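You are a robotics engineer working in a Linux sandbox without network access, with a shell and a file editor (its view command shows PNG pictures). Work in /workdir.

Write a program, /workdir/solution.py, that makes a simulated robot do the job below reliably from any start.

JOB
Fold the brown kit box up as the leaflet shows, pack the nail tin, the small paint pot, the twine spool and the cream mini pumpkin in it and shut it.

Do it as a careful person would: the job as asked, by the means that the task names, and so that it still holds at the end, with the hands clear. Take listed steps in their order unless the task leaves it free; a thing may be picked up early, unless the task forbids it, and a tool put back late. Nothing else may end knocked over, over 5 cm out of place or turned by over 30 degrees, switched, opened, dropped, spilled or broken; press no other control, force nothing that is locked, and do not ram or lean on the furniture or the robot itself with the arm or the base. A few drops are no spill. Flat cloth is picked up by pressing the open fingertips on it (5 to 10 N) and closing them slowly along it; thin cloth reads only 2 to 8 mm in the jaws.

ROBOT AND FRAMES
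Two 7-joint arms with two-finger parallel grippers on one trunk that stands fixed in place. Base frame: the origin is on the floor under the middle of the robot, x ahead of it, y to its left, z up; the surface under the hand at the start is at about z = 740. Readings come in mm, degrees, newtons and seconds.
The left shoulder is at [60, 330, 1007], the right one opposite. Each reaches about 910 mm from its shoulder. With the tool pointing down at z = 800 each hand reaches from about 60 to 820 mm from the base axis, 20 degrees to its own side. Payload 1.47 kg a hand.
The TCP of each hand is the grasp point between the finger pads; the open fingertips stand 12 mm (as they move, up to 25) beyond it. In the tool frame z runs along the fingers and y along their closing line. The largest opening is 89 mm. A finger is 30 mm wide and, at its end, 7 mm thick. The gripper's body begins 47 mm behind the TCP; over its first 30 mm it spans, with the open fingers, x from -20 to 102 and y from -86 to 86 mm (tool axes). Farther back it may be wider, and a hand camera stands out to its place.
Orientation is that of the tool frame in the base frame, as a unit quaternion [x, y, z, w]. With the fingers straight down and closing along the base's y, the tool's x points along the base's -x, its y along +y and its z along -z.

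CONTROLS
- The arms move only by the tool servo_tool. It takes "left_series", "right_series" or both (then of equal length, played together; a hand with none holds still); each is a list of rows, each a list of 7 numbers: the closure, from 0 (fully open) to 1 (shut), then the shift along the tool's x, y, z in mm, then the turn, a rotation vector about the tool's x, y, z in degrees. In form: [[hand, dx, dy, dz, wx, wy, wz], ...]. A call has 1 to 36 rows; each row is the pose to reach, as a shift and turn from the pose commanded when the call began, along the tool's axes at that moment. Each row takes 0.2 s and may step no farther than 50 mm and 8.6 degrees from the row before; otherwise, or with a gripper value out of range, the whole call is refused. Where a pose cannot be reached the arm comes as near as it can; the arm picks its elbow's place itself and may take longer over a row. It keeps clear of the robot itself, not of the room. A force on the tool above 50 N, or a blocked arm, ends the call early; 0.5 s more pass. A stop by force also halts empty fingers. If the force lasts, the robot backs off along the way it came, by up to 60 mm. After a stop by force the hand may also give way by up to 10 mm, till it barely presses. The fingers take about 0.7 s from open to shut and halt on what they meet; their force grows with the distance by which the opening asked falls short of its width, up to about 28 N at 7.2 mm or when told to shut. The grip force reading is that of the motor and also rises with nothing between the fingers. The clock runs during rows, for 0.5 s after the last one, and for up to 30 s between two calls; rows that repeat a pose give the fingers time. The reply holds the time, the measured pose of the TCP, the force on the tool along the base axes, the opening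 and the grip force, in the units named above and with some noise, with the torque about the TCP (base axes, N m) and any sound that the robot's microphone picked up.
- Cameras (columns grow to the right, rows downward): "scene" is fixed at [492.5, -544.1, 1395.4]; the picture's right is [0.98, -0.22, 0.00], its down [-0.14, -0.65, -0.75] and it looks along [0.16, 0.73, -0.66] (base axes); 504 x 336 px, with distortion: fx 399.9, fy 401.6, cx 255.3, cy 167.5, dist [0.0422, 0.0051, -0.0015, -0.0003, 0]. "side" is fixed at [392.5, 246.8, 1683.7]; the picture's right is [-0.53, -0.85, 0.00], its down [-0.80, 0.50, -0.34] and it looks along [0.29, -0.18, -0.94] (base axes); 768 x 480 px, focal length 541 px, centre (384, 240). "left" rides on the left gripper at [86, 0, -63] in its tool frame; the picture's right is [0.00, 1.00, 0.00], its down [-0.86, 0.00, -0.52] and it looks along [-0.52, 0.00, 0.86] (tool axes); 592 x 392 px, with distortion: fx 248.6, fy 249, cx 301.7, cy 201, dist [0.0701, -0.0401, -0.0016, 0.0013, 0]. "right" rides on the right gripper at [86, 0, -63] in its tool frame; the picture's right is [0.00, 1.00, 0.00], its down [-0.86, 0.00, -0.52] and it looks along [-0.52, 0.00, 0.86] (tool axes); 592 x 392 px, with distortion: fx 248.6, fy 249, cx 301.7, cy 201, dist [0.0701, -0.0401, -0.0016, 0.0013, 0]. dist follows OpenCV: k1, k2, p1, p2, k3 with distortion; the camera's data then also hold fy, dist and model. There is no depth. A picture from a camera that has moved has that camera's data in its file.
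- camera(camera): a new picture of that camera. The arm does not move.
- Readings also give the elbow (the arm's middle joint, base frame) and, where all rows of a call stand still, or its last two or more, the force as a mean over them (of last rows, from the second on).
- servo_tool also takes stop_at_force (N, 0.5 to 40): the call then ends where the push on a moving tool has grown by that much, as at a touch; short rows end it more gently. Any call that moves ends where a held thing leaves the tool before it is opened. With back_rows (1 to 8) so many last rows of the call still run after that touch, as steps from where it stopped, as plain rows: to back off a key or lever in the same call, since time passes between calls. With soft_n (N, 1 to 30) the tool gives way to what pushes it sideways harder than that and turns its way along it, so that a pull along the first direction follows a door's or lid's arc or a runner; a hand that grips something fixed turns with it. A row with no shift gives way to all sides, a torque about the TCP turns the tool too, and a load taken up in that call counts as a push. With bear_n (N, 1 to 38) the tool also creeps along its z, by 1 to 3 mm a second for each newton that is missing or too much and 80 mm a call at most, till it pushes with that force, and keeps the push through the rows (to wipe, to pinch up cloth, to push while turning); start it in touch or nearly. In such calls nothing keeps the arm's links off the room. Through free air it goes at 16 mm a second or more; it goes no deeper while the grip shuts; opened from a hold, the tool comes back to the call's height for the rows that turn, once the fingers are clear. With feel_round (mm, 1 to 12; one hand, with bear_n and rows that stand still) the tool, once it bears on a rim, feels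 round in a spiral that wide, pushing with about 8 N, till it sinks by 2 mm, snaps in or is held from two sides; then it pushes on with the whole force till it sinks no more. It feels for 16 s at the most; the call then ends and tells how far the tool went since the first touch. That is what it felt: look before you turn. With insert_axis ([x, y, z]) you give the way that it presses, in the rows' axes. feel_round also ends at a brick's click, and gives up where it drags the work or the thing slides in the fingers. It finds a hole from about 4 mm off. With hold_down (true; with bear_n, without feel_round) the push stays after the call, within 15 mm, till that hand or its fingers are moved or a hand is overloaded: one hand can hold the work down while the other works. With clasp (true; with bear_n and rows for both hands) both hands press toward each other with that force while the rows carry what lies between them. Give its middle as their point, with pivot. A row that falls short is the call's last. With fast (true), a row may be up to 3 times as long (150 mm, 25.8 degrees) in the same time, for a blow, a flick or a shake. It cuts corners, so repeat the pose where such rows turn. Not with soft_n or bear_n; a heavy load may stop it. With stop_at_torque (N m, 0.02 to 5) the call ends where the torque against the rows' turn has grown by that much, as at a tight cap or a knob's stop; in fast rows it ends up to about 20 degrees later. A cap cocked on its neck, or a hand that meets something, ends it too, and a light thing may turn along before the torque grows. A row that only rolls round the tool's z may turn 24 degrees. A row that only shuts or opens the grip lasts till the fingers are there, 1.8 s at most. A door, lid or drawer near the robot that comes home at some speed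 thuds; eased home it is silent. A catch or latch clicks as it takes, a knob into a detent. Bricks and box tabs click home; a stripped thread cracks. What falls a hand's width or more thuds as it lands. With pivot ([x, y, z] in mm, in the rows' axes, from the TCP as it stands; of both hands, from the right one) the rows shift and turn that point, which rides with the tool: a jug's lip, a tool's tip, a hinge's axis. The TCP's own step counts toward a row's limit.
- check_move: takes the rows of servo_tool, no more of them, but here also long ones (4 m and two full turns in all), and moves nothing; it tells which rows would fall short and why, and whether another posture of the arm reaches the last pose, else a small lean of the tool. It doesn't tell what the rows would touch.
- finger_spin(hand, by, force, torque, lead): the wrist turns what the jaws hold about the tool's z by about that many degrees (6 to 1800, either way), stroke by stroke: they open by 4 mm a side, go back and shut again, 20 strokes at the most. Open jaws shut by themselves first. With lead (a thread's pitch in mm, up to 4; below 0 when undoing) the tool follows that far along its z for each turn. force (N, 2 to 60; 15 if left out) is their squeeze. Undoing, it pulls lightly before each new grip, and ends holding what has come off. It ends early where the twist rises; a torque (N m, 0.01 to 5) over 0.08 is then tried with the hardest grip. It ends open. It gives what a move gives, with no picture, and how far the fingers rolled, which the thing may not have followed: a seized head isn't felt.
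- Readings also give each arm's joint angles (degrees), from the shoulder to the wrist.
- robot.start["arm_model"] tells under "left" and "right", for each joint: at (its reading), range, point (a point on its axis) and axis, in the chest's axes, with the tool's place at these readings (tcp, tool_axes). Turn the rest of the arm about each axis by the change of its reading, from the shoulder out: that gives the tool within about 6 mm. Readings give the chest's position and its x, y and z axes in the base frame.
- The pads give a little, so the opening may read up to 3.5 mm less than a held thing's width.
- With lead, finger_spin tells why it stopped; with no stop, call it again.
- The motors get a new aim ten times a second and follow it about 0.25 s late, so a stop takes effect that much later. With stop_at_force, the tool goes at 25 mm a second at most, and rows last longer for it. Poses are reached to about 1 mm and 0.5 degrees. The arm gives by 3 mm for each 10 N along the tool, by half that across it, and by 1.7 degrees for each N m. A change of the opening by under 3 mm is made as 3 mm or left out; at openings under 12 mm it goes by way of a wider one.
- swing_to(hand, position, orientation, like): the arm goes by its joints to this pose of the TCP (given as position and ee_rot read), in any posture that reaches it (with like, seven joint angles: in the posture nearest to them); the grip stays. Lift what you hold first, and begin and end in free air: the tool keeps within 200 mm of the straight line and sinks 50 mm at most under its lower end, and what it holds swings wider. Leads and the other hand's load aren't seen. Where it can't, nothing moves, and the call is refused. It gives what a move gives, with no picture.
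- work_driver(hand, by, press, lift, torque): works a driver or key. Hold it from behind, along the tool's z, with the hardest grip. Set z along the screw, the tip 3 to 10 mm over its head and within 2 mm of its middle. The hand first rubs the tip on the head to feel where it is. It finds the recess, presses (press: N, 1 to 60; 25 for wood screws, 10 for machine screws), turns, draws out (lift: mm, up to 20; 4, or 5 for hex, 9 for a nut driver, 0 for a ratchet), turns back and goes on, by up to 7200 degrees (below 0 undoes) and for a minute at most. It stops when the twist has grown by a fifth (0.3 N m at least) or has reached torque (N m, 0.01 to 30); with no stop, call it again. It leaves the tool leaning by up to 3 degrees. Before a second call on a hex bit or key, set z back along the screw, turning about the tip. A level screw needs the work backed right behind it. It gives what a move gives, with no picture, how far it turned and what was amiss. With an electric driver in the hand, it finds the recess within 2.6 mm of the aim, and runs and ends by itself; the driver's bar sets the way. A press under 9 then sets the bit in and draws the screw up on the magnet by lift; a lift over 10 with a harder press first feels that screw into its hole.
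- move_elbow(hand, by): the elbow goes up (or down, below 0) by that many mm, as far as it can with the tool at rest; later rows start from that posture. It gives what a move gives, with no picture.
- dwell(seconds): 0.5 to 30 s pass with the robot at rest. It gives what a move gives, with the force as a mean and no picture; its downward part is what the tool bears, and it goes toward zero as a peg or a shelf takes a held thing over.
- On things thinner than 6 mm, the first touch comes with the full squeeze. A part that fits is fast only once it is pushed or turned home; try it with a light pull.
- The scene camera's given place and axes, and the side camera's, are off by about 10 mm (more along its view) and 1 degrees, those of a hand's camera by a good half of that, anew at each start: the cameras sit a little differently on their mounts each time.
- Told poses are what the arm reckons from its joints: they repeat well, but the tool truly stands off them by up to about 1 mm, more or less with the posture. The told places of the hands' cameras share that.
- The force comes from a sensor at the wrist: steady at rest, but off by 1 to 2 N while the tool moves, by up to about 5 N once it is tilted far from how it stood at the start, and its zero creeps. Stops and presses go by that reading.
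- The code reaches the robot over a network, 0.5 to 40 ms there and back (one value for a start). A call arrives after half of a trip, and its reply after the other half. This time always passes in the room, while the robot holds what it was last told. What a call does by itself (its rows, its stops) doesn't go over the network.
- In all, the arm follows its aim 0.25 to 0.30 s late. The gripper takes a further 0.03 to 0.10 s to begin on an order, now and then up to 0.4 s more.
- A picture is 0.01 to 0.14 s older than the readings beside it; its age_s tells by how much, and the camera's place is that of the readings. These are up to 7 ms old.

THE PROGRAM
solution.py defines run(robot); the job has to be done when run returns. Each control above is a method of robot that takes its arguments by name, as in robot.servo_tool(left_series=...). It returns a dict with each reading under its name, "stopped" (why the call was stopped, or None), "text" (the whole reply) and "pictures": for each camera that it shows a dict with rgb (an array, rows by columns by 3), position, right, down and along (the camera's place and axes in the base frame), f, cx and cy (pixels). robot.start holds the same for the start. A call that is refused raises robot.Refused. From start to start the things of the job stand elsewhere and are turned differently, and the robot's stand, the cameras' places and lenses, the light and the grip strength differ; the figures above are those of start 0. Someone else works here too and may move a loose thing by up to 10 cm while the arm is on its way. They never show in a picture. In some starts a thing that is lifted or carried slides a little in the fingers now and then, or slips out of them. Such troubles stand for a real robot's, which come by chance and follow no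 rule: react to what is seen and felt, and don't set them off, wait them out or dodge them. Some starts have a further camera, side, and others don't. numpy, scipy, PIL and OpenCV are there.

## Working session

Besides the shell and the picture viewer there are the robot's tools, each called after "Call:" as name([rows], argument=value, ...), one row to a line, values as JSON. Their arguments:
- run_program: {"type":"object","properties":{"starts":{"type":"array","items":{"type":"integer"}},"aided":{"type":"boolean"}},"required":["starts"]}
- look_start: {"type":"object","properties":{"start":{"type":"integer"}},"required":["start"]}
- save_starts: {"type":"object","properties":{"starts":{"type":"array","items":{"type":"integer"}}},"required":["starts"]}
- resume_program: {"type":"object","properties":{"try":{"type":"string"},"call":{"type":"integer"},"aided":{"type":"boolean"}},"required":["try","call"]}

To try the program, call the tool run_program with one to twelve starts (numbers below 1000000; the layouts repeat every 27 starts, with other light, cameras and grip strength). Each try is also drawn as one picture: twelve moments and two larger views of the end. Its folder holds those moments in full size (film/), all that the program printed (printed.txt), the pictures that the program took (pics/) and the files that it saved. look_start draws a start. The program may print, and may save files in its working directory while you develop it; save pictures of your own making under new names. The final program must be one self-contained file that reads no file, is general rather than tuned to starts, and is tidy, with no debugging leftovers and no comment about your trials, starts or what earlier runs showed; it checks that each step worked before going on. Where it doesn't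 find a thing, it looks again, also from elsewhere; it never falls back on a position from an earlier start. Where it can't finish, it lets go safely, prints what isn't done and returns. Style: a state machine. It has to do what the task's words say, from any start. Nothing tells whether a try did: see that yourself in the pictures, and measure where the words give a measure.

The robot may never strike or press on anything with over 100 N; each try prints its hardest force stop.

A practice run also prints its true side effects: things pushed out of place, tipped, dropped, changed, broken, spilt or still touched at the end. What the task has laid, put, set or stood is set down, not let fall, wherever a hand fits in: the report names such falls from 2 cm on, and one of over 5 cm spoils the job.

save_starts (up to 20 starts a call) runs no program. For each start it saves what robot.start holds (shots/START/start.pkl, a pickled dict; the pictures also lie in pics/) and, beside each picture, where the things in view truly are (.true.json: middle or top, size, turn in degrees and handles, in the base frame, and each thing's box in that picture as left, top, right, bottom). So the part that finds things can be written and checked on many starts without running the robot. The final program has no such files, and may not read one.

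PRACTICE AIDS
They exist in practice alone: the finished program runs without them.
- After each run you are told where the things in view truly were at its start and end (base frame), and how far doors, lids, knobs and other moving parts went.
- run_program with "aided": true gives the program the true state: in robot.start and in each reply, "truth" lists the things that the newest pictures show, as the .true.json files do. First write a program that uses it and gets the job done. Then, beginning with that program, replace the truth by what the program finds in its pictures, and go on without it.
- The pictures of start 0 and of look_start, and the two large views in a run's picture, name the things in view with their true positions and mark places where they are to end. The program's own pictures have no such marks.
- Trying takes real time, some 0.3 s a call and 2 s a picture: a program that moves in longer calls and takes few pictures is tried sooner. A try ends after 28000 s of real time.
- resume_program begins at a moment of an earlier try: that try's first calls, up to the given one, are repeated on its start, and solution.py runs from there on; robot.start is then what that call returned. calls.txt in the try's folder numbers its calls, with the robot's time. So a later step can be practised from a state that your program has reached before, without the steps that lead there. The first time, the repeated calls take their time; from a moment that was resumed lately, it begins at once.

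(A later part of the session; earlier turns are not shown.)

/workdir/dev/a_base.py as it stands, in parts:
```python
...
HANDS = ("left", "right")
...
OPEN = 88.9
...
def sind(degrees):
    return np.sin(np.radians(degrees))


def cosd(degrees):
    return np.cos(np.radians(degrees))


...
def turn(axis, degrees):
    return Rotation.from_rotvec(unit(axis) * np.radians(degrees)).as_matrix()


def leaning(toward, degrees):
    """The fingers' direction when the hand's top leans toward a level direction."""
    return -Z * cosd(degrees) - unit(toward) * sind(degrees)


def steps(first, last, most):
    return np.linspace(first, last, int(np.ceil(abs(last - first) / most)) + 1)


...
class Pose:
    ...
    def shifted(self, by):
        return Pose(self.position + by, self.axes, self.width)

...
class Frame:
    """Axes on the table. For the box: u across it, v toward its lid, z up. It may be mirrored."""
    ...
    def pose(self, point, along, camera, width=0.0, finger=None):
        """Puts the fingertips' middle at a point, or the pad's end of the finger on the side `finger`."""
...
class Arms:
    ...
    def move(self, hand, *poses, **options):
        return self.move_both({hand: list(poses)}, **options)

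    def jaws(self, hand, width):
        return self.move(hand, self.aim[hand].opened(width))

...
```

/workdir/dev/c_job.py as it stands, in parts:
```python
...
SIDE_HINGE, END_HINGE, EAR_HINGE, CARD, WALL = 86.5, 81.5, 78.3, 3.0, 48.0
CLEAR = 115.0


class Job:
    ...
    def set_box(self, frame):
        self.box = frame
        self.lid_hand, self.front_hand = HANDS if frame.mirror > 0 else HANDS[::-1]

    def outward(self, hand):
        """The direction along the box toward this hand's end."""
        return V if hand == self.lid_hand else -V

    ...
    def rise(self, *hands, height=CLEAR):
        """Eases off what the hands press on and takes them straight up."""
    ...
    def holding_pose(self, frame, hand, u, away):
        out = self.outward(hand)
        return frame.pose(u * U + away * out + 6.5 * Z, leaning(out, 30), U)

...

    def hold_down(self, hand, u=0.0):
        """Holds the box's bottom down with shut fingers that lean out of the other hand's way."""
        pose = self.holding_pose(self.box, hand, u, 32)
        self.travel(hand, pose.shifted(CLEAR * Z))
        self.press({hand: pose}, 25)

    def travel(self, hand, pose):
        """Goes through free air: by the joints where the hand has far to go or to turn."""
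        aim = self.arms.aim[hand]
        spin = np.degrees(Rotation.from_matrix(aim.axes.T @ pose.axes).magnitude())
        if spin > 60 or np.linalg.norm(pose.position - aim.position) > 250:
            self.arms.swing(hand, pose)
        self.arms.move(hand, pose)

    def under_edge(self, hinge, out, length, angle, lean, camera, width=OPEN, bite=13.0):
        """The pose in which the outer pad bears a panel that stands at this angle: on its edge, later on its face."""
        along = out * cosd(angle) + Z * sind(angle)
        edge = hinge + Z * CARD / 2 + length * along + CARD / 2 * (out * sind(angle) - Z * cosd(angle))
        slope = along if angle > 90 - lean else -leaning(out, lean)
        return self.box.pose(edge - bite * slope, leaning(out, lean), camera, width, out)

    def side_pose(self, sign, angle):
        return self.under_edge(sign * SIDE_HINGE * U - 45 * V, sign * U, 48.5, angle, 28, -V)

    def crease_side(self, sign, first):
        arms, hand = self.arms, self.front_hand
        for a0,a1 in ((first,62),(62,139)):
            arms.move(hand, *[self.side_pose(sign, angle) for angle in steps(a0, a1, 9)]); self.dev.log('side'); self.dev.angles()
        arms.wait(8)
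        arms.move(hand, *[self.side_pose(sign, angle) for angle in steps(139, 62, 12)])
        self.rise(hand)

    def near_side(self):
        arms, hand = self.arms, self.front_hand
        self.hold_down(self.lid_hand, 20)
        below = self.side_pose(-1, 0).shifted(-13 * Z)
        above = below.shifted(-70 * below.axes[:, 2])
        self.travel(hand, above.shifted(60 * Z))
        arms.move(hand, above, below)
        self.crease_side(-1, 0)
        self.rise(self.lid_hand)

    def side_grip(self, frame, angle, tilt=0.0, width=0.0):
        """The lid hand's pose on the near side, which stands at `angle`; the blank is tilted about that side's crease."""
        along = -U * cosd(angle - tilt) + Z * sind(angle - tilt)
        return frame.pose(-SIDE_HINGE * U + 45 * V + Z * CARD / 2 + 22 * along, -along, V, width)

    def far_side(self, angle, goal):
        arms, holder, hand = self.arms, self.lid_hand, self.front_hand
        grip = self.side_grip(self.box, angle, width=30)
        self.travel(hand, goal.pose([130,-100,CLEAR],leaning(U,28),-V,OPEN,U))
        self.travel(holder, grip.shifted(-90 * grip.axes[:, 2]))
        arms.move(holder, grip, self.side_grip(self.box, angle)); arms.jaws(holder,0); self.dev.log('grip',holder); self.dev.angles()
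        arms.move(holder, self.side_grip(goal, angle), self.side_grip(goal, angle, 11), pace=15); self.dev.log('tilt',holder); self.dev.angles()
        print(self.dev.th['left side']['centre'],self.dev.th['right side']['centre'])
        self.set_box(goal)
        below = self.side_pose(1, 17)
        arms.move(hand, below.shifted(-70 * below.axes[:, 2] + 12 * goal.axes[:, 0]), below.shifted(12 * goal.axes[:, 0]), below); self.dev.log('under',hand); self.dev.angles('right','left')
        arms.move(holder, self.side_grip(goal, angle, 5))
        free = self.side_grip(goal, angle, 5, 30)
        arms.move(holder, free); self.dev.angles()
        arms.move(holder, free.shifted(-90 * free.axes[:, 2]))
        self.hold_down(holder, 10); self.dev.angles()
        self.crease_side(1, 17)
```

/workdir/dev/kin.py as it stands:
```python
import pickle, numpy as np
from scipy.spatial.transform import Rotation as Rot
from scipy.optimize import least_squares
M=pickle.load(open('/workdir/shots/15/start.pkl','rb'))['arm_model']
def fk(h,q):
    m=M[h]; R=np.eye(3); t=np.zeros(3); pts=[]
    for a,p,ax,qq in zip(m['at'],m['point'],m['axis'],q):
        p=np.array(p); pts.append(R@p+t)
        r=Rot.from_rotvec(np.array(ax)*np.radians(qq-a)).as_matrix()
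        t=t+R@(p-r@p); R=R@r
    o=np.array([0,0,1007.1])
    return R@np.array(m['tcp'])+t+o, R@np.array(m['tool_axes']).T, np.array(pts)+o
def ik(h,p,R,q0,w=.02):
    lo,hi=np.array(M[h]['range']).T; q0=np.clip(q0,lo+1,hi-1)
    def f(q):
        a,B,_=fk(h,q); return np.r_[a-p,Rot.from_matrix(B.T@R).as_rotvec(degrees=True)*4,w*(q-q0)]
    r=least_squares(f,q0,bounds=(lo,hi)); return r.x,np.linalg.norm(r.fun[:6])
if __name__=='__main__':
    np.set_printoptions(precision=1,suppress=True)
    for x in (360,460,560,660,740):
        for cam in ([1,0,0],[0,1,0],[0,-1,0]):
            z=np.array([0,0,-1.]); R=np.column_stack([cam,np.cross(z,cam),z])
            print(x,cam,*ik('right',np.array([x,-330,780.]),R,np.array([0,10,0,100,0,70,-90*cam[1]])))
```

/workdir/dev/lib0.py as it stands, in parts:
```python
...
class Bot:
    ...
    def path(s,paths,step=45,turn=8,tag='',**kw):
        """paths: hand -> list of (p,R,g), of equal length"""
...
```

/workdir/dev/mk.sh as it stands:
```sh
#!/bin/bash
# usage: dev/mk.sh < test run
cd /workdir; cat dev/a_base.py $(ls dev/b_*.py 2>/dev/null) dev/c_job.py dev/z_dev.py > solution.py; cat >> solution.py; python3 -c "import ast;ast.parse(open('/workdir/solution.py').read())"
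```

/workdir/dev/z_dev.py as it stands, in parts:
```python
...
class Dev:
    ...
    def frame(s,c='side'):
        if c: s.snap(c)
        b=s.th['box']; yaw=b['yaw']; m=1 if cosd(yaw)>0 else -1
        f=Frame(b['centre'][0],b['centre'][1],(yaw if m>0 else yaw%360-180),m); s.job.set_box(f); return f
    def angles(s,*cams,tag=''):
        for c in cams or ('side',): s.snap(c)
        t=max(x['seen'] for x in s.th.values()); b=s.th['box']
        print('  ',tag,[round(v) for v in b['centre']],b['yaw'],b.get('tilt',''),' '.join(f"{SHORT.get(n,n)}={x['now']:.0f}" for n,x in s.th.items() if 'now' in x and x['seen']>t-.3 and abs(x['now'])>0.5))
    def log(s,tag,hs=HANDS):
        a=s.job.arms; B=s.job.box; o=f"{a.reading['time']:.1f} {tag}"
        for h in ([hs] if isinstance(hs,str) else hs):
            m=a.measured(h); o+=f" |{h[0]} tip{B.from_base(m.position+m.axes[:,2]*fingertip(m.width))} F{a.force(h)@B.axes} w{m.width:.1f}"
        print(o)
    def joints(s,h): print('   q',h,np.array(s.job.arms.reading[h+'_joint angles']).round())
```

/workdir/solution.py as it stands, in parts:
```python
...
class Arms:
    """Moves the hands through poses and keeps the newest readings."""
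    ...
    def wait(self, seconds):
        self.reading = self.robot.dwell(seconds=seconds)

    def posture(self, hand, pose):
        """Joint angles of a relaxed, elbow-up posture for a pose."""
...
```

Call:
resume_program(try="017_start15", call=25, aided=true)

```text
start 15: the program ran to its end; ended at 85 s after 30 calls; force stops 0; side effects: kit box is still touched; picture: runs/018_start15/film.png
truly, at the start (base frame, mm): brown kit box middle [544.0, 51.0, 741.0], turned 169.0 degrees; nail tin middle [733.0, 9.0, 753.0], turned -32.0 degrees; brown kit box inside top [544.0, 50.0, 743.0], turned 169.0 degrees; small paint pot middle [772.0, 210.0, 757.0], turned -19.0 degrees; twine spool middle [787.0, 92.0, 757.0], turned 103.0 degrees; cream mini pumpkin middle [818.0, -106.0, 758.0], turned 15.0 degrees; brown kit box right front ear middle [455.0, 177.0, 741.0], turned to -0.0 degrees (shut 90.0, open 0.0); brown kit box right lid wing middle [407.0, -136.0, 741.0], turned to 0.0 degrees (shut 90.0, open 0.0); brown kit box inner wall middle [574.0, 209.0, 741.0], turned to 0.0 degrees (shut 90.0, open 0.0); brown kit box lid middle [506.0, -151.0, 741.0], turned to 0.0 degrees (shut 90.0, open 0.0); brown kit box wall top middle [569.0, 182.0, 741.0], turned to -0.0 degrees (shut 90.0, open 0.0); brown kit box front wall middle [564.0, 155.0, 741.0], turned to -0.0 degrees (shut 90.0, open 0.0); brown kit box right back ear middle [416.0, -32.0, 741.0], turned to 0.0 degrees (shut 90.0, open 0.0); brown kit box back wall middle [525.0, -53.0, 741.0], turned to -0.0 degrees (shut 90.0, open 0.0); brown kit box lid flap middle [488.0, -246.0, 741.0], turned to 0.0 degrees (shut 90.0, open 0.0); brown kit box right side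 middle [435.0, 72.0, 741.0], turned to 0.0 degrees (shut 90.0, open 0.0)
truly, at the end (base frame, mm): brown kit box middle [444.0, 65.0, 741.0], turned -179.0 degrees; nail tin middle [733.0, 9.0, 753.0], turned -32.0 degrees; brown kit box inside top [444.0, 63.0, 743.0], turned -179.0 degrees; small paint pot middle [772.0, 210.0, 757.0], turned -19.0 degrees; twine spool middle [787.0, 92.0, 757.0], turned 103.0 degrees; cream mini pumpkin middle [818.0, -106.0, 758.0], turned 15.0 degrees; brown kit box back wall middle [445.0, -41.0, 741.0], turned to 0.0 degrees (shut 90.0, open 0.0); brown kit box left side middle [554.0, 66.0, 742.0], turned to 0.1 degrees (shut 90.0, open 0.0); brown kit box left back ear middle [555.0, -39.0, 742.0], turned to 0.0 degrees (shut 90.0, open 0.0); brown kit box right side middle [351.0, 64.0, 765.0], turned to 76.4 degrees (shut 90.0, open 0.0); brown kit box right back ear middle [352.0, -41.0, 765.0], turned to 0.0 degrees (shut 90.0, open 0.0); brown kit box left front ear middle [553.0, 173.0, 742.0], turned to 0.2 degrees (shut 90.0, open 0.0); brown kit box front wall middle [443.0, 171.0, 742.0], turned to 0.2 degrees (shut 90.0, open 0.0); brown kit box lid middle [446.0, -141.0, 741.0], turned to -0.0 degrees (shut 90.0, open 0.0); brown kit box wall top middle [442.0, 198.0, 742.0], turned to 0.1 degrees (shut 90.0, open 0.0); brown kit box inner wall middle [442.0, 225.0, 742.0], turned to -0.0 degrees (shut 90.0, open 0.0)
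truly, parts that move: brown kit box right front ear turns from 90 (shut) to 0 (open) degrees: -0 at the start, -0 to -0 on the way, 0 at the end; brown kit box right lid wing turns from 90 (shut) to 0 (open) degrees: 0 at the start, 0 to 0.1 on the way, 0 at the end; brown kit box inner wall turns from 90 (shut) to 0 (open) degrees: 0 at the start, 0 to 0 on the way, -0 at the end; brown kit box lid turns from 90 (shut) to 0 (open) degrees: 0 at the start, 0 to 0 on the way, -0 at the end; brown kit box wall top turns from 90 (shut) to 0 (open) degrees: -0 at the start, -0 to 0.1 on the way, 0.1 at the end; brown kit box front wall turns from 90 (shut) to 0 (open) degrees: -0 at the start, -0 to 0.2 on the way, 0.2 at the end; brown kit box right back ear turns from 90 (shut) to 0 (open) degrees: 0 at the start, 0 to 0 on the way, 0 at the end; brown kit box back wall turns from 90 (shut) to 0 (open) degrees: -0 at the start, -0.1 to -0 on the way, 0 at the end
53.3 grip |r tip[-91.4  44.5  22.8] F[ 0.3 -0.   0.1] w2.9
    [490, 64, 742] 178.0 0 sR=77
55.0 tilt |r tip[-132.7   49.    21.6] F[0.9 0.3 0.5] w2.9
    [451, 65, 742] 180.0 0 sR=66
[562.0, 64.0, 742.0] [355.0, 65.0, 764.0]
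56.7 under |l tip[ 91.7 -47.8  25.2] F[ 4.9 -0.9  0.2] w88.9
    [448, 66, 743] -180.0 2 sR=68 sL=-1
    [443, 64, 742] -180.0 0 sR=76
    [444, 65, 741] -179.0 0 sR=76
69.9 side |l tip[ 65.  -46.1  54.3] F[ 0.1 -0.1 -0.2] w88.9 |r tip[ 9.3 32.2  3. ] F[-0.3 -1.4 22.4] w0.0
    [444, 65, 741] -179.0 0 sR=76
72.5 side |l tip[ 20.7 -45.5  47. ] F[-0.1  0.3  0.1] w88.9 |r tip[ 9.3 32.2  3. ] F[-0.4 -1.3 22.4] w0.0
    [444, 65, 741] -179.0 0 sR=76
    [444, 65, 741] -179.0 0 sR=76
```

```bash
cd /workdir && python3 - <<'EOF'
s=open('dev/c_job.py').read()
a=s.index("    def side_grip(")
s=s[:a]+'''    def side_grip(self, frame, angle, tilt=0.0, width=0.0):
        """The lid hand's pose on the near side, which stands at `angle`, with the blank tipped over the table's edge."""
        tip = turn(V, -tilt)
        along = -U * cosd(angle) + Z * sind(angle)
        point = (INSIDE_EDGE - SIDE_HINGE) * U + 45 * V + Z * CARD / 2 + 22 * along
        return frame.pose(tip @ point - INSIDE_EDGE * U, -tip @ along, V, width)

    def far_side(self, angle, goal):
        arms, holder, hand = self.arms, self.lid_hand, self.front_hand
        grip = self.side_grip(self.box, angle, width=30)
        self.travel(hand, goal.pose([150, -70, CLEAR - 30], leaning(U, 28), -V, OPEN, U))
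        self.travel(holder, grip.shifted(-90 * grip.axes[:, 2]))
        arms.move(holder, grip)
        arms.move(holder, self.side_grip(self.box, angle)); self.dev.log('grip',holder)
        arms.move(holder, self.side_grip(goal, angle), self.side_grip(goal, angle, 11), pace=15); self.dev.log('tilt',holder); self.dev.angles()
        print(self.dev.th['left side']['centre'],self.dev.th['right side']['centre'])
        self.set_box(goal)
        below = self.side_pose(1, 18)
        arms.move(hand, below.shifted(-60 * below.axes[:, 2] + 10 * goal.axes[:, 0]), below.shifted(10 * goal.axes[:, 0]), below); self.dev.log('under',hand); self.dev.angles()
        arms.move(holder, self.side_grip(goal, angle, 6))
        free = self.side_grip(goal, angle, 6, 30)
        arms.move(holder, free); self.dev.angles()
        arms.move(holder, free.shifted(-90 * free.axes[:, 2]))
        self.hold_down(holder, 20); self.dev.angles()
        self.crease_side(1, 18)
'''
s=s.replace("CLEAR = 115.0","CLEAR = 115.0\nINSIDE_EDGE = 46.0")
s=s.replace("(62,139)","(62,142)").replace("steps(139, 62","steps(142, 62")
open('dev/c_job.py','w').write(s)
EOF
dev/mk.sh <<'EOF'
def run(robot):
    j=Job(robot); d=Dev(j); d.frame(); a=j.arms
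    FH,LH=j.front_hand,j.lid_hand
    j.far_side(d.th['right side']['now'],Frame(397+46,65,0,-1)); d.angles()
EOF
```

```text
(no output)
```

Call:
resume_program(try="017_start15", call=25, aided=true)

```text
start 15: the program ran to its end; ended at 84 s after 29 calls; force stops 0; side effects: kit box is still touched; picture: runs/019_start15/film.png
truly, at the start (base frame, mm): brown kit box middle [544.0, 51.0, 741.0], turned 169.0 degrees; nail tin middle [733.0, 9.0, 753.0], turned -32.0 degrees; brown kit box inside top [544.0, 50.0, 743.0], turned 169.0 degrees; small paint pot middle [772.0, 210.0, 757.0], turned -19.0 degrees; twine spool middle [787.0, 92.0, 757.0], turned 103.0 degrees; cream mini pumpkin middle [818.0, -106.0, 758.0], turned 15.0 degrees; brown kit box right front ear middle [455.0, 177.0, 741.0], turned to -0.0 degrees (shut 90.0, open 0.0); brown kit box right lid wing middle [407.0, -136.0, 741.0], turned to 0.0 degrees (shut 90.0, open 0.0); brown kit box inner wall middle [574.0, 209.0, 741.0], turned to 0.0 degrees (shut 90.0, open 0.0); brown kit box lid middle [506.0, -151.0, 741.0], turned to 0.0 degrees (shut 90.0, open 0.0); brown kit box wall top middle [569.0, 182.0, 741.0], turned to -0.0 degrees (shut 90.0, open 0.0); brown kit box front wall middle [564.0, 155.0, 741.0], turned to -0.0 degrees (shut 90.0, open 0.0); brown kit box right back ear middle [416.0, -32.0, 741.0], turned to 0.0 degrees (shut 90.0, open 0.0); brown kit box back wall middle [525.0, -53.0, 741.0], turned to -0.0 degrees (shut 90.0, open 0.0); brown kit box lid flap middle [488.0, -246.0, 741.0], turned to 0.0 degrees (shut 90.0, open 0.0); brown kit box right side middle [435.0, 72.0, 741.0], turned to 0.0 degrees (shut 90.0,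 open 0.0)
truly, at the end (base frame, mm): brown kit box middle [437.0, 67.0, 741.0], turned -178.0 degrees; nail tin middle [733.0, 9.0, 753.0], turned -32.0 degrees; brown kit box inside top [437.0, 65.0, 743.0], turned -178.0 degrees; small paint pot middle [772.0, 210.0, 757.0], turned -19.0 degrees; twine spool middle [787.0, 92.0, 757.0], turned 103.0 degrees; cream mini pumpkin middle [818.0, -106.0, 758.0], turned 15.0 degrees; brown kit box back wall middle [440.0, -39.0, 741.0], turned to 0.0 degrees (shut 90.0, open 0.0); brown kit box left side middle [548.0, 70.0, 742.0], turned to 0.0 degrees (shut 90.0, open 0.0); brown kit box left back ear middle [551.0, -35.0, 742.0], turned to 0.0 degrees (shut 90.0, open 0.0); brown kit box right side middle [345.0, 64.0, 765.0], turned to 76.4 degrees (shut 90.0, open 0.0); brown kit box right back ear middle [348.0, -41.0, 765.0], turned to 0.0 degrees (shut 90.0, open 0.0); brown kit box left front ear middle [545.0, 177.0, 742.0], turned to 0.0 degrees (shut 90.0, open 0.0); brown kit box front wall middle [434.0, 172.0, 742.0], turned to 0.1 degrees (shut 90.0, open 0.0); brown kit box lid middle [443.0, -140.0, 742.0], turned to -0.0 degrees (shut 90.0, open 0.0); brown kit box wall top middle [434.0, 200.0, 742.0], turned to 0.1 degrees (shut 90.0, open 0.0); brown kit box left lid wing middle [544.0, -140.0, 742.0], turned to 0.1 degrees (shut 90.0, open 0.0)
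truly, parts that move: brown kit box right front ear turns from 90 (shut) to 0 (open) degrees: -0 at the start, -0 to -0 on the way, 0 at the end; brown kit box right lid wing turns from 90 (shut) to 0 (open) degrees: 0 at the start, 0 to 0 on the way, 0 at the end; brown kit box inner wall turns from 90 (shut) to 0 (open) degrees: 0 at the start, 0 to 0 on the way, -0 at the end; brown kit box lid turns from 90 (shut) to 0 (open) degrees: 0 at the start, 0 to 0 on the way, -0 at the end; brown kit box wall top turns from 90 (shut) to 0 (open) degrees: -0 at the start, -0 to 0.1 on the way, 0.1 at the end; brown kit box front wall turns from 90 (shut) to 0 (open) degrees: -0 at the start, -0 to 0.1 on the way, 0.1 at the end; brown kit box right back ear turns from 90 (shut) to 0 (open) degrees: 0 at the start, 0 to 0 on the way, 0 at the end; brown kit box back wall turns from 90 (shut) to 0 (open) degrees: -0 at the start, -0.1 to -0 on the way, 0 at the end
52.7 grip |r tip[-91.2  44.1  22.9] F[ 0.2 -0.2 -0.1] w2.9
54.4 tilt |r tip[-139.4   47.9   14.5] F[-0.  -0.4  1.5] w2.9
    [443, 65, 751] 180.0 11 sR=77
[551.0, 65.0, 773.0] [348.0, 65.0, 756.0]
55.8 under |l tip[ 87.4 -46.3  25. ] F[-0.6 -0.1  0. ] w88.9
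    [443, 65, 752] 180.0 12 sR=77
    [442, 66, 746] -180.0 5 sR=76
    [437, 67, 741] -178.0 0 sR=76
69.3 side |l tip[ 65.3 -46.   53.4] F[-0.1  0.3  0. ] w88.9 |r tip[19.6 31.6  2.9] F[ 0.2 -2.2 24.9] w0.0
    [437, 67, 741] -178.0 0 sR=76
71.9 side |l tip[ 19.9 -45.5  45.5] F[-0.2  0.2  0. ] w88.9 |r tip[19.6 31.6  2.9] F[ 0.2 -2.2 24.9] w0.0
    [437, 67, 741] -178.0 0 sR=76
    [437, 67, 741] -178.0 0 sR=76
```

```bash
cd /workdir && python3 - <<'EOF'
s=open('dev/c_job.py').read()
s=s.replace('''        return self.under_edge(sign * SIDE_HINGE * U - 45 * V, sign * U, 48.5, angle, 28, -V)''','''        lean, bite = (33, np.interp(angle, [29, 57], [23, 13])) if sign > 0 else (28, 15)
        return self.under_edge(sign * SIDE_HINGE * U - 45 * V, sign * U, 48.5, angle, lean, -V, bite=bite)''')
s=s.replace("self.side_pose(1, 18)","self.side_pose(1, 29)").replace("crease_side(1, 18)","crease_side(1, 29)")
s=s.replace("self.side_grip(goal, angle, 11)","self.side_grip(goal, angle, 14)").replace("angle, 6)","angle, 9)").replace("angle, 6, 30)","angle, 9, 30)")
s=s.replace("below.shifted(-60 * below.axes[:, 2] + 10 * goal.axes[:, 0]), below.shifted(10 * goal.axes[:, 0])","below.shifted(-60 * below.axes[:, 2] + 8 * goal.axes[:, 0]), below.shifted(8 * goal.axes[:, 0])")
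s+='''
    def ear_pose(self, hand, sign, side_angle, angle, lift=0.0):
        """Shut fingers, upright, against the outer face of an ear that is folded by this angle."""
        out = self.outward(hand)
        up = sign * U * cosd(side_angle) + Z * sind(side_angle)
        along = out * cosd(angle) - sign * U * sind(angle)
        behind = out * sind(angle) + sign * U * cosd(angle)
        point = sign * SIDE_HINGE * U + EAR_HINGE * out + 20 * up + 36 * along
        point = point + behind * (CARD / 2 + 15 * abs(behind[1]) + 7 * abs(behind[0])) + lift * Z
        return self.box.pose(point, -Z, out)

    def fold_ear(self, hand, sign, side_angle):
        arms = self.arms
        self.travel(hand, self.ear_pose(hand, sign, side_angle, -25, 60))
        arms.move(hand, self.ear_pose(hand, sign, side_angle, -25))
        for a0,a1 in ((-10,70),(70,140)):
            arms.move(hand, *[self.ear_pose(hand, sign, side_angle, angle) for angle in steps(a0, a1, 14)]); self.dev.log('ear',hand); self.dev.angles()
        arms.wait(3)
        arms.move(hand, self.ear_pose(hand, sign, side_angle, 115), self.ear_pose(hand, sign, side_angle, 115, 60)); self.dev.angles()
'''
open('dev/c_job.py','w').write(s)
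EOF
dev/mk.sh <<'EOF'
def run(robot):
    j=Job(robot); d=Dev(j); d.frame(); a=j.arms
    FH,LH=j.front_hand,j.lid_hand
    j.far_side(d.th['right side']['now'],Frame(397+46,65,0,-1)); d.angles(); d.frame(None)
    if d.th['left side']['now']>60:
        j.fold_ear(FH,1,78); j.fold_ear(FH,-1,78)
EOF
cat > /tmp/t.py <<'EOF'
import sys; sys.path.insert(0,'/workdir/dev'); sys.path.insert(0,'/workdir')
from solution import *
import kin
j=Job.__new__(Job)
for xc,yc in ((496,65),(496,30),(496,100)):
    j.set_box(Frame(xc,yc,0,-1)); p=j.side_pose(1,29); p=p.shifted(-60*p.axes[:,2]+[8,0,0])
    print(kin.ik('left',p.position,p.axes,np.array(Arms.posture(None,'left',p))))
EOF
python3 /tmp/t.py
```

```text
(array([ 14.8,  73.9,  11.1,  23. ,   0.6, 112. , 111. ]), np.float64(14.415304878646587))
(array([ 17. ,  74. ,  12.8,  22.9,   0.5, 110.1, 114. ]), np.float64(21.714157630594737))
(array([ 12.6,  73.8,   9.1,  23. ,   0.8, 113.7, 107.8]), np.float64(8.072663757548952))
```

Call:
resume_program(try="017_start15", call=25, aided=true)

```text
start 15: the program ran to its end; ended at 106 s after 46 calls; force stops 1, the hardest at 78 N; side effects: kit box is still touched; picture: runs/020_start15/film.png
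truly, at the start (base frame, mm): brown kit box middle [544.0, 51.0, 741.0], turned 169.0 degrees; nail tin middle [733.0, 9.0, 753.0], turned -32.0 degrees; brown kit box inside top [544.0, 50.0, 743.0], turned 169.0 degrees; small paint pot middle [772.0, 210.0, 757.0], turned -19.0 degrees; twine spool middle [787.0, 92.0, 757.0], turned 103.0 degrees; cream mini pumpkin middle [818.0, -106.0, 758.0], turned 15.0 degrees; brown kit box right front ear middle [455.0, 177.0, 741.0], turned to -0.0 degrees (shut 90.0, open 0.0); brown kit box right lid wing middle [407.0, -136.0, 741.0], turned to 0.0 degrees (shut 90.0, open 0.0); brown kit box inner wall middle [574.0, 209.0, 741.0], turned to 0.0 degrees (shut 90.0, open 0.0); brown kit box lid middle [506.0, -151.0, 741.0], turned to 0.0 degrees (shut 90.0, open 0.0); brown kit box wall top middle [569.0, 182.0, 741.0], turned to -0.0 degrees (shut 90.0, open 0.0); brown kit box front wall middle [564.0, 155.0, 741.0], turned to -0.0 degrees (shut 90.0, open 0.0); brown kit box right back ear middle [416.0, -32.0, 741.0], turned to 0.0 degrees (shut 90.0, open 0.0); brown kit box back wall middle [525.0, -53.0, 741.0], turned to -0.0 degrees (shut 90.0, open 0.0); brown kit box lid flap middle [488.0, -246.0, 741.0], turned to 0.0 degrees (shut 90.0, open 0.0); brown kit box right side middle [435.0, 72.0, 741.0], turned to 0.0 degrees (shut 90.0, open 0.0)
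truly, at the end (base frame, mm): brown kit box middle [459.0, 43.0, 741.0], turned 176.0 degrees; nail tin middle [733.0, 9.0, 753.0], turned -32.0 degrees; brown kit box inside top [459.0, 41.0, 743.0], turned 176.0 degrees; small paint pot middle [772.0, 210.0, 757.0], turned -19.0 degrees; twine spool middle [787.0, 92.0, 757.0], turned 103.0 degrees; cream mini pumpkin middle [818.0, -106.0, 758.0], turned 15.0 degrees; brown kit box right front ear middle [377.0, 156.0, 765.0], turned to 1.4 degrees (shut 90.0, open 0.0); brown kit box left side middle [549.0, 36.0, 765.0], turned to 81.7 degrees (shut 90.0, open 0.0); brown kit box back wall middle [452.0, -63.0, 741.0], turned to -0.0 degrees (shut 90.0, open 0.0); brown kit box right side middle [368.0, 49.0, 765.0], turned to 79.3 degrees (shut 90.0, open 0.0); brown kit box left back ear middle [541.0, -69.0, 765.0], turned to -0.4 degrees (shut 90.0, open 0.0); brown kit box right back ear middle [360.0, -55.0, 765.0], turned to -1.3 degrees (shut 90.0, open 0.0); brown kit box front wall middle [467.0, 148.0, 742.0], turned to 0.0 degrees (shut 90.0, open 0.0); brown kit box wall top middle [469.0, 176.0, 742.0], turned to -0.0 degrees (shut 90.0, open 0.0); brown kit box inner wall middle [471.0, 203.0, 742.0], turned to 0.3 degrees (shut 90.0, open 0.0); brown kit box left front ear middle [557.0, 144.0, 765.0], turned to -0.7 degrees (shut 90.0, open 0.0)
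truly, parts that move: brown kit box right front ear turns from 90 (shut) to 0 (open) degrees: -0 at the start, -0.3 to 1.4 on the way, 1.4 at the end; brown kit box right lid wing turns from 90 (shut) to 0 (open) degrees: 0 at the start, 0 to 0 on the way, 0 at the end; brown kit box inner wall turns from 90 (shut) to 0 (open) degrees: 0 at the start, 0 to 0.5 on the way, 0.3 at the end; brown kit box lid turns from 90 (shut) to 0 (open) degrees: 0 at the start, -0.1 to 0 on the way, -0 at the end; brown kit box wall top turns from 90 (shut) to 0 (open) degrees: -0 at the start, -0.1 to 0.1 on the way, -0 at the end; brown kit box front wall turns from 90 (shut) to 0 (open) degrees: -0 at the start, -0.2 to 0.1 on the way, 0 at the end; brown kit box right back ear turns from 90 (shut) to 0 (open) degrees: 0 at the start, -5.7 to 0 on the way, -1.3 at the end; brown kit box back wall turns from 90 (shut) to 0 (open) degrees: -0 at the start, -0.1 to 0.1 on the way, -0 at the end
52.7 grip |r tip[-91.2  44.1  22.9] F[ 0.2 -0.2 -0.1] w2.9
54.5 tilt |r tip[-139.9   47.7   11.7] F[ 0.6 -0.1  1.1] w2.9
    [442, 65, 755] -180.0 15 sR=78
[549.0, 66.0, 784.0] [348.0, 65.0, 753.0]
55.9 under |l tip[ 79.7 -46.2  29.2] F[-0.2 -0.1 -0.1] w88.9
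    [442, 66, 755] -180.0 16 sR=78
    [441, 65, 749] -180.0 9 sR=76
    [433, 66, 741] -177.0 0 sR=76 sL=14
68.3 side |l tip[ 67.4 -45.6  56.3] F[ 2.5  0.8 -3.4] w88.9 |r tip[20.  31.   3.1] F[-0.3 -1.3 22. ] w0.0
    [433, 66, 741] -177.0 0 sR=76 sL=49
70.9 side |l tip[ 24.9 -44.6  52.9] F[3.5 0.2 3.5] w88.9 |r tip[19.9 31.   3.1] F[-0.7 -1.1 22.7] w0.0
    [433, 66, 741] -177.0 0 sR=76 sL=117
    [433, 66, 741] -177.0 0 sR=76 sL=69
87.5 ear |l tip[  67.8 -108.3   24.8] F[ 3.4 -1.5  9.2] w0.0
    [432, 65, 741] -176.0 0 sR=76 sL=136 beL=-2
89.3 ear |l tip[ 60.9 -65.6  25. ] F[ 5.3 -5.   7.5] w0.0
    [430, 63, 741] -175.0 0 sR=76 sL=140 beL=-10 feL=-10
    [428, 64, 741] -174.0 0 sR=76 sL=82 feL=-1
97.2 !! stopped in row 2 (right hand): the force on the tool passed its limit at 78 N (the readings are from after the stop); the commanded pose is now the measured one stops so far: 1, the hardest at 78 N / stopped in row 2 (right hand): the force on the tool passed its limit at 78 N (the readings are from after the stop); the commanded pose is now the measured one |l tip[-116.8 -105.3   38.3] F[-1.3 -0.7  3.9] w0.0
99.2 !! None stops so far: 1, the hardest at 78 N |l tip[ -61.7 -108.6   25.7] F[-7.9 -8.2 22.6] w0.0
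99.2 ear |l tip[ -61.7 -108.6   25.7] F[-7.9 -8.2 22.6] w0.0
    [439, 58, 742] -176.0 1 sR=137 beR=-6 sL=82 feL=-1
101.0 !! None stops so far: 1, the hardest at 78 N |l tip[-55.5 -61.9  18.9] F[-2.3 -1.3  1.6] w0.0
101.0 ear |l tip[-55.5 -61.9  18.9] F[-2.3 -1.3  1.6] w0.0
    [455, 40, 741] -179.0 0 sR=131 beR=-1 sL=82 feL=-1
105.7 !! None stops so far: 1, the hardest at 78 N |l tip[-50.1 -80.3  79.2] F[-0.2  0.5  0.3] w0.0
    [459, 43, 741] 176.0 0 sR=79 feR=1 beR=-1 sL=82 feL=-1
```

```bash
cd /workdir && python3 - <<'EOF'
s=open('dev/c_job.py').read()
a=s.index("    def side_pose(")
s=s[:a]+'''    def near_side(self):
        arms, hand = self.arms, self.front_hand

        def bearing(angle):
            return self.under_edge(-SIDE_HINGE * U - 45 * V, -U, 48.5, angle, 28, -V, bite=15)

        self.hold_down(self.lid_hand, 20)
        below = bearing(0).shifted(-13 * Z)
        above = below.shifted(-70 * below.axes[:, 2])
        self.travel(hand, above.shifted(60 * Z))
        arms.move(hand, above, below, *[bearing(angle) for angle in steps(0, 143, 9)])
        arms.wait(8)
        arms.move(hand, *[bearing(angle) for angle in steps(143, 62, 12)])
        self.rise(*HANDS)

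    def side_grip(self, frame, sign, angle, tilt=0.0, width=0.0):
        """A pose on the near (-1) or far (1) side at its angle, with the blank tipped over the table's edge."""
        tip = turn(V, -tilt)
        along = sign * U * cosd(angle) + Z * sind(angle)
        point = (INSIDE_EDGE + sign * SIDE_HINGE) * U - sign * 50 * V + Z * CARD / 2 + 21 * along
        return frame.pose(tip @ point - INSIDE_EDGE * U, -tip @ along, -sign * V, width)

    def far_side(self, angle, goal):
        arms, holder, hand = self.arms, self.lid_hand, self.front_hand
        grip = self.side_grip(self.box, -1, angle, width=30)
        astride = self.side_grip(goal, 1, 47, 17, OPEN)
        self.travel(hand, astride.shifted(50 * Z + 8 * goal.axes[:, 0]))
        self.travel(holder, grip.shifted(-90 * grip.axes[:, 2]))
        arms.move(holder, grip)
        arms.move(holder, self.side_grip(self.box, -1, angle)); self.dev.log('grip',holder)
        arms.move(holder, self.side_grip(goal, -1, angle), self.side_grip(goal, -1, angle, 17), pace=15); self.dev.log('tilt',holder); self.dev.angles()
        self.set_box(goal)
        arms.move(hand, astride.shifted(8 * goal.axes[:, 0]), astride); self.dev.log('astride'); self.dev.angles()
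        arms.jaws(hand, 25); self.dev.log('25'); self.dev.angles()
        arms.jaws(hand, 0); self.dev.log('0'); self.dev.angles()
        free = self.side_grip(goal, -1, angle, 17, 36)
        arms.move(holder, free)
        arms.move(holder, free.shifted(-60 * free.axes[:, 2]), free.shifted(-90 * free.axes[:, 2] + goal.axes @ (130 * V + 50 * Z)))
        arms.move(hand, *[self.side_grip(goal, 1, angle) for angle in steps(64, 136, 7)]); self.dev.log('rolled',hand); self.dev.angles()
        arms.wait(8)
        arms.move(hand, *[self.side_grip(goal, 1, angle) for angle in steps(136, 84, 7)])
        arms.jaws(hand, 30)
        self.rise(hand); self.dev.angles()

    def fold_ear(self, hand, sign, side_angle):
        """Takes an ear loosely between the fingers and turns it about its crease."""
        arms, out = self.arms, self.outward(hand)

        def on_ear(angle, width, tilt=88.0):
            up = sign * U * cosd(tilt) + Z * sind(tilt)
            along = out * cosd(angle) + (Z * cosd(tilt) - sign * U * sind(tilt)) * sind(angle)
            point = sign * SIDE_HINGE * U + EAR_HINGE * out + 26 * up + 39 * along
            return self.box.pose(point, -up, -sign * along, width)

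        first = on_ear(0, 34, side_angle)
        self.travel(hand, first.shifted(-55 * first.axes[:, 2]))
        arms.move(hand, first)
        arms.move(hand, on_ear(0, 5, side_angle), on_ear(0, 5))
        for a0,a1 in ((0,70),(70,135)):
            arms.move(hand, *[on_ear(angle, 5) for angle in steps(a0, a1, 7)]); self.dev.log('ear',hand); self.dev.angles()
        arms.wait(3)
        arms.move(hand, *[on_ear(angle, 5) for angle in steps(135, 86, 7)], on_ear(79, 5, side_angle))
        arms.jaws(hand, 30)
        self.rise(hand, height=80); self.dev.angles()
'''
s=s.replace('''    def hold_down(self, hand, u=0.0):''','''    def hold_down(self, hand, u=0.0, away=32.0):''').replace("self.holding_pose(self.box, hand, u, 32)","self.holding_pose(self.box, hand, u, away)")
open('dev/c_job.py','w').write(s)
EOF
dev/mk.sh <<'EOF'
def run(robot):
    j=Job(robot); d=Dev(j); d.frame(); a=j.arms
    FH,LH=j.front_hand,j.lid_hand
    j.far_side(d.th['right side']['now'],Frame(397+46,65,0,-1)); d.frame(None)
    if d.th['left side']['now']>60:
        j.travel(FH,j.box.pose([90,-117,90],-Z,-V,30))
        j.hold_down(LH,20,48)
        j.fold_ear(FH,-1,78); d.joints(FH); j.fold_ear(FH,1,78); d.joints(FH)
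EOF
```

```text
(no output)
```

Call:
resume_program(try="017_start15", call=25, aided=true)

```text
start 15: the program ran to its end; ended at 134 s after 54 calls; force stops 0; side effects: kit box is still touched; picture: runs/021_start15/film.png
truly, at the start (base frame, mm): brown kit box middle [544.0, 51.0, 741.0], turned 169.0 degrees; nail tin middle [733.0, 9.0, 753.0], turned -32.0 degrees; brown kit box inside top [544.0, 50.0, 743.0], turned 169.0 degrees; small paint pot middle [772.0, 210.0, 757.0], turned -19.0 degrees; twine spool middle [787.0, 92.0, 757.0], turned 103.0 degrees; cream mini pumpkin middle [818.0, -106.0, 758.0], turned 15.0 degrees; brown kit box right front ear middle [455.0, 177.0, 741.0], turned to -0.0 degrees (shut 90.0, open 0.0); brown kit box right lid wing middle [407.0, -136.0, 741.0], turned to 0.0 degrees (shut 90.0, open 0.0); brown kit box inner wall middle [574.0, 209.0, 741.0], turned to 0.0 degrees (shut 90.0, open 0.0); brown kit box lid middle [506.0, -151.0, 741.0], turned to 0.0 degrees (shut 90.0, open 0.0); brown kit box wall top middle [569.0, 182.0, 741.0], turned to -0.0 degrees (shut 90.0, open 0.0); brown kit box front wall middle [564.0, 155.0, 741.0], turned to -0.0 degrees (shut 90.0, open 0.0); brown kit box right back ear middle [416.0, -32.0, 741.0], turned to 0.0 degrees (shut 90.0, open 0.0); brown kit box back wall middle [525.0, -53.0, 741.0], turned to -0.0 degrees (shut 90.0, open 0.0); brown kit box lid flap middle [488.0, -246.0, 741.0], turned to 0.0 degrees (shut 90.0, open 0.0); brown kit box right side middle [435.0, 72.0, 741.0], turned to 0.0 degrees (shut 90.0, open 0.0)
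truly, at the end (base frame, mm): brown kit box middle [443.0, 67.0, 741.0], turned -180.0 degrees; nail tin middle [733.0, 9.0, 753.0], turned -32.0 degrees; brown kit box inside top [443.0, 66.0, 743.0], turned -180.0 degrees; small paint pot middle [772.0, 210.0, 757.0], turned -19.0 degrees; twine spool middle [787.0, 92.0, 757.0], turned 103.0 degrees; cream mini pumpkin middle [818.0, -106.0, 758.0], turned 15.0 degrees; brown kit box back wall middle [444.0, -38.0, 741.0], turned to 0.0 degrees (shut 90.0, open 0.0); brown kit box left front ear middle [506.0, 153.0, 771.0], turned to 76.5 degrees (shut 90.0, open 0.0); brown kit box left back ear middle [535.0, -38.0, 765.0], turned to 0.0 degrees (shut 90.0, open 0.0); brown kit box left side middle [535.0, 68.0, 765.0], turned to 78.4 degrees (shut 90.0, open 0.0); brown kit box front wall middle [443.0, 173.0, 742.0], turned to 0.1 degrees (shut 90.0, open 0.0); brown kit box right back ear middle [352.0, -38.0, 765.0], turned to 0.0 degrees (shut 90.0, open 0.0); brown kit box wall top middle [443.0, 200.0, 742.0], turned to 0.1 degrees (shut 90.0, open 0.0); brown kit box right side middle [351.0, 67.0, 765.0], turned to 76.9 degrees (shut 90.0, open 0.0); brown kit box inner wall middle [443.0, 227.0, 742.0], turned to -0.0 degrees (shut 90.0, open 0.0); brown kit box right front ear middle [379.0, 152.0, 771.0], turned to 77.2 degrees (shut 90.0, open 0.0)
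truly, parts that move: brown kit box right front ear turns from 90 (shut) to 0 (open) degrees: -0 at the start, -0.2 to 135.9 on the way, 77.2 at the end; brown kit box right lid wing turns from 90 (shut) to 0 (open) degrees: 0 at the start, 0 to 0 on the way, 0 at the end; brown kit box inner wall turns from 90 (shut) to 0 (open) degrees: 0 at the start, 0 to 0 on the way, -0 at the end; brown kit box lid turns from 90 (shut) to 0 (open) degrees: 0 at the start, 0 to 0 on the way, -0 at the end; brown kit box wall top turns from 90 (shut) to 0 (open) degrees: -0 at the start, -0 to 0.1 on the way, 0.1 at the end; brown kit box front wall turns from 90 (shut) to 0 (open) degrees: -0 at the start, -0 to 0.3 on the way, 0.1 at the end; brown kit box right back ear turns from 90 (shut) to 0 (open) degrees: 0 at the start, 0 to 0 on the way, 0 at the end; brown kit box back wall turns from 90 (shut) to 0 (open) degrees: -0 at the start, -0.6 to 0.3 on the way, 0 at the end
52.7 grip |r tip[-91.5  49.9  21.5] F[ 0.3 -0.3  0. ] w2.9
54.7 tilt |r tip[-139.7   53.7    7.9] F[ 0.6 -0.7  1.7] w2.9
    [441, 65, 758] 180.0 19 sR=79
55.9 astride |l tip[ 89.4 -51.2  58.6] F[-0.3  0.  -0.1] w88.9 |r tip[-95.9  49.7   7.7] F[ 0.1 -0.5  0.9] w2.9
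    [441, 65, 758] 180.0 19 sR=79
57.1 25 |l tip[ 87.2 -51.6  50. ] F[ 3.4 -0.8  1.9] w25.3 |r tip[-98.6  51.3   5.4] F[-3.3  0.4  0.1] w3.2
    [435, 65, 759] -179.0 23 sR=84 back=-1 sL=8
62.7 0 |l tip[ 84.  -50.7  49. ] F[ 0.  -0.3  2.1] w3.2 |r tip[-96.5  49.9   8.1] F[-2.1  0.2  3.2] w2.9
    [440, 65, 756] -180.0 18 sR=77 sL=46
70.6 rolled |l tip[ 71.7 -51.4  15.6] F[-0.1  0.6  0.8] w3.2
    [434, 67, 743] -180.0 3 sR=76 sL=132
    [443, 67, 742] 180.0 0 sR=76 sL=78
102.1 ear |l tip[-51.1 -92.4  27.8] F[ 0.  -3.   2.5] w3.2
    [444, 68, 741] -180.0 0 sR=87 feR=70 sL=78
104.9 ear |l tip[-60.1 -52.3  27.4] F[ 0.1 -3.3  0.2] w3.2
    [444, 68, 741] -180.0 0 sR=87 feR=136 sL=78
    [444, 67, 741] -180.0 0 sR=77 feR=77 sL=78
   q left [ 24. -13.   6. 157. -11.  26.  51.]
122.7 ear |l tip[ 51.6 -92.9  26.5] F[ 3.5 -0.8 -1.6] w3.2
    [443, 67, 741] -180.0 0 sR=77 feR=77 sL=89 feL=70
125.5 ear |l tip[ 60.  -52.7  26.6] F[ 1.4 -2.2  0. ] w3.2
    [443, 67, 741] -180.0 0 sR=77 feR=77 sL=89 feL=134
    [443, 67, 741] -180.0 0 sR=77 feR=77 sL=78 feL=76
   q left [ 20.  18.  -0. 113.   5.  60.   6.]
```

```bash
cd /workdir && python3 - <<'EOF'
s=open('dev/c_job.py').read()
s=s.replace('''        for a0,a1 in ((0,70),(70,135)):
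            arms.move(hand, *[on_ear(angle, 5) for angle in steps(a0, a1, 7)]); self.dev.log('ear',hand); self.dev.angles()
''','''        arms.move(hand, *[on_ear(angle, 5) for angle in steps(0, 135, 7)])
''').replace("self.rise(hand, height=80); self.dev.angles()","self.rise(hand, height=80)")
s+='''
    def fold_ears(self, hand, holder):
        self.rise(*HANDS)
        self.travel(hand, self.box.pose(-95 * U + 125 * self.outward(hand) + CLEAR * Z, -Z, self.outward(hand), 34))
        self.hold_down(holder, 0, 42)
        for sign in (-1, 1):
            self.fold_ear(hand, sign, 78)

    def front_wall(self):
        arms, hand = self.arms, self.front_hand

        def bearing(angle):
            across = np.interp(angle, [20, 60], [-70, -20])
            return self.under_edge(-END_HINGE * V + across * U, -V, 102, angle, 40, U, 40, 15)

        below = bearing(0).shifted(-8 * Z)
        above = below.shifted(-60 * below.axes[:, 2])
        self.travel(hand, above.shifted(50 * Z))
        arms.move(hand, above, below); self.dev.log('below',hand)
        for a0,a1 in ((0,45),(45,70),(70,92)):
            arms.move(hand, *[bearing(angle) for angle in steps(a0, a1, 7)]); self.dev.log('up',hand); self.dev.angles()
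        arms.wait(2)
        arms.move(hand, *[bearing(angle) for angle in steps(92, 40, 13)])
        arms.move(hand, bearing(40).shifted(-50 * bearing(40).axes[:, 2])); self.dev.angles()

    def roll_pose(self, wall, roll):
        """The leading fingertip on the inner wall, rolled over by this angle; the other finger backs the front wall."""
        def direction(angle):
            return -V * cosd(angle) + Z * sind(angle)
        reach = np.interp(roll, [140, 180], [34, 41])
        point = (-END_HINGE * V + Z * CARD / 2 + WALL * direction(wall) + 6.7 * direction(wall + roll / 2)
                 + reach * direction(wall + roll) + CARD / 2 * direction(wall + roll - 90))
        point = point - V * np.interp(roll, [60, 90], [7, 0])
        backing = -END_HINGE - np.interp(roll, [95, 125, 150], [14, 4, 1.5])
        width = point[1] - backing if roll > 90 else 53
        return self.box.pose(point, leaning(-V, np.interp(roll, [10, 85], [35, 0])), U, width, V)

    def roll_in(self):
        arms, hand = self.arms, self.front_hand
        arms.move(hand, self.roll_pose(30, 0).shifted(self.box.axes @ (-35 * V + 20 * Z)))
        arms.move(hand, *[self.roll_pose(wall, 0) for wall in steps(30, 90, 10)]); self.dev.log('wall',hand); self.dev.angles()
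        for a0,a1 in ((0,50),(50,90),(90,125),(125,150),(150,180)):
            arms.move(hand, *[self.roll_pose(90, roll) for roll in steps(a0, a1, 7)]); self.dev.log(f'roll {a1}',hand); self.dev.angles()
        arms.jaws(hand, 0); self.dev.log('shut',hand); self.dev.angles('right')
'''
open('dev/c_job.py','w').write(s)
EOF
dev/mk.sh <<'EOF'
def run(robot):
    j=Job(robot); d=Dev(j); d.frame(); a=j.arms
    FH,LH=j.front_hand,j.lid_hand
    j.pressed[LH]=np.array([-3,-2,-15.])
    j.fold_ears(LH,FH); d.angles()
    j.rise(*HANDS)
    j.travel(FH,j.box.pose([-70,-180,CLEAR],leaning(-V,40),U,40))
    j.hold_down(LH,0,42); d.frame()
    j.front_wall(); j.roll_in()
EOF
tail -2 runs/021_start15/calls.txt
```

```text
78 133.8 s servo_tool
79 133.8 s camera
```

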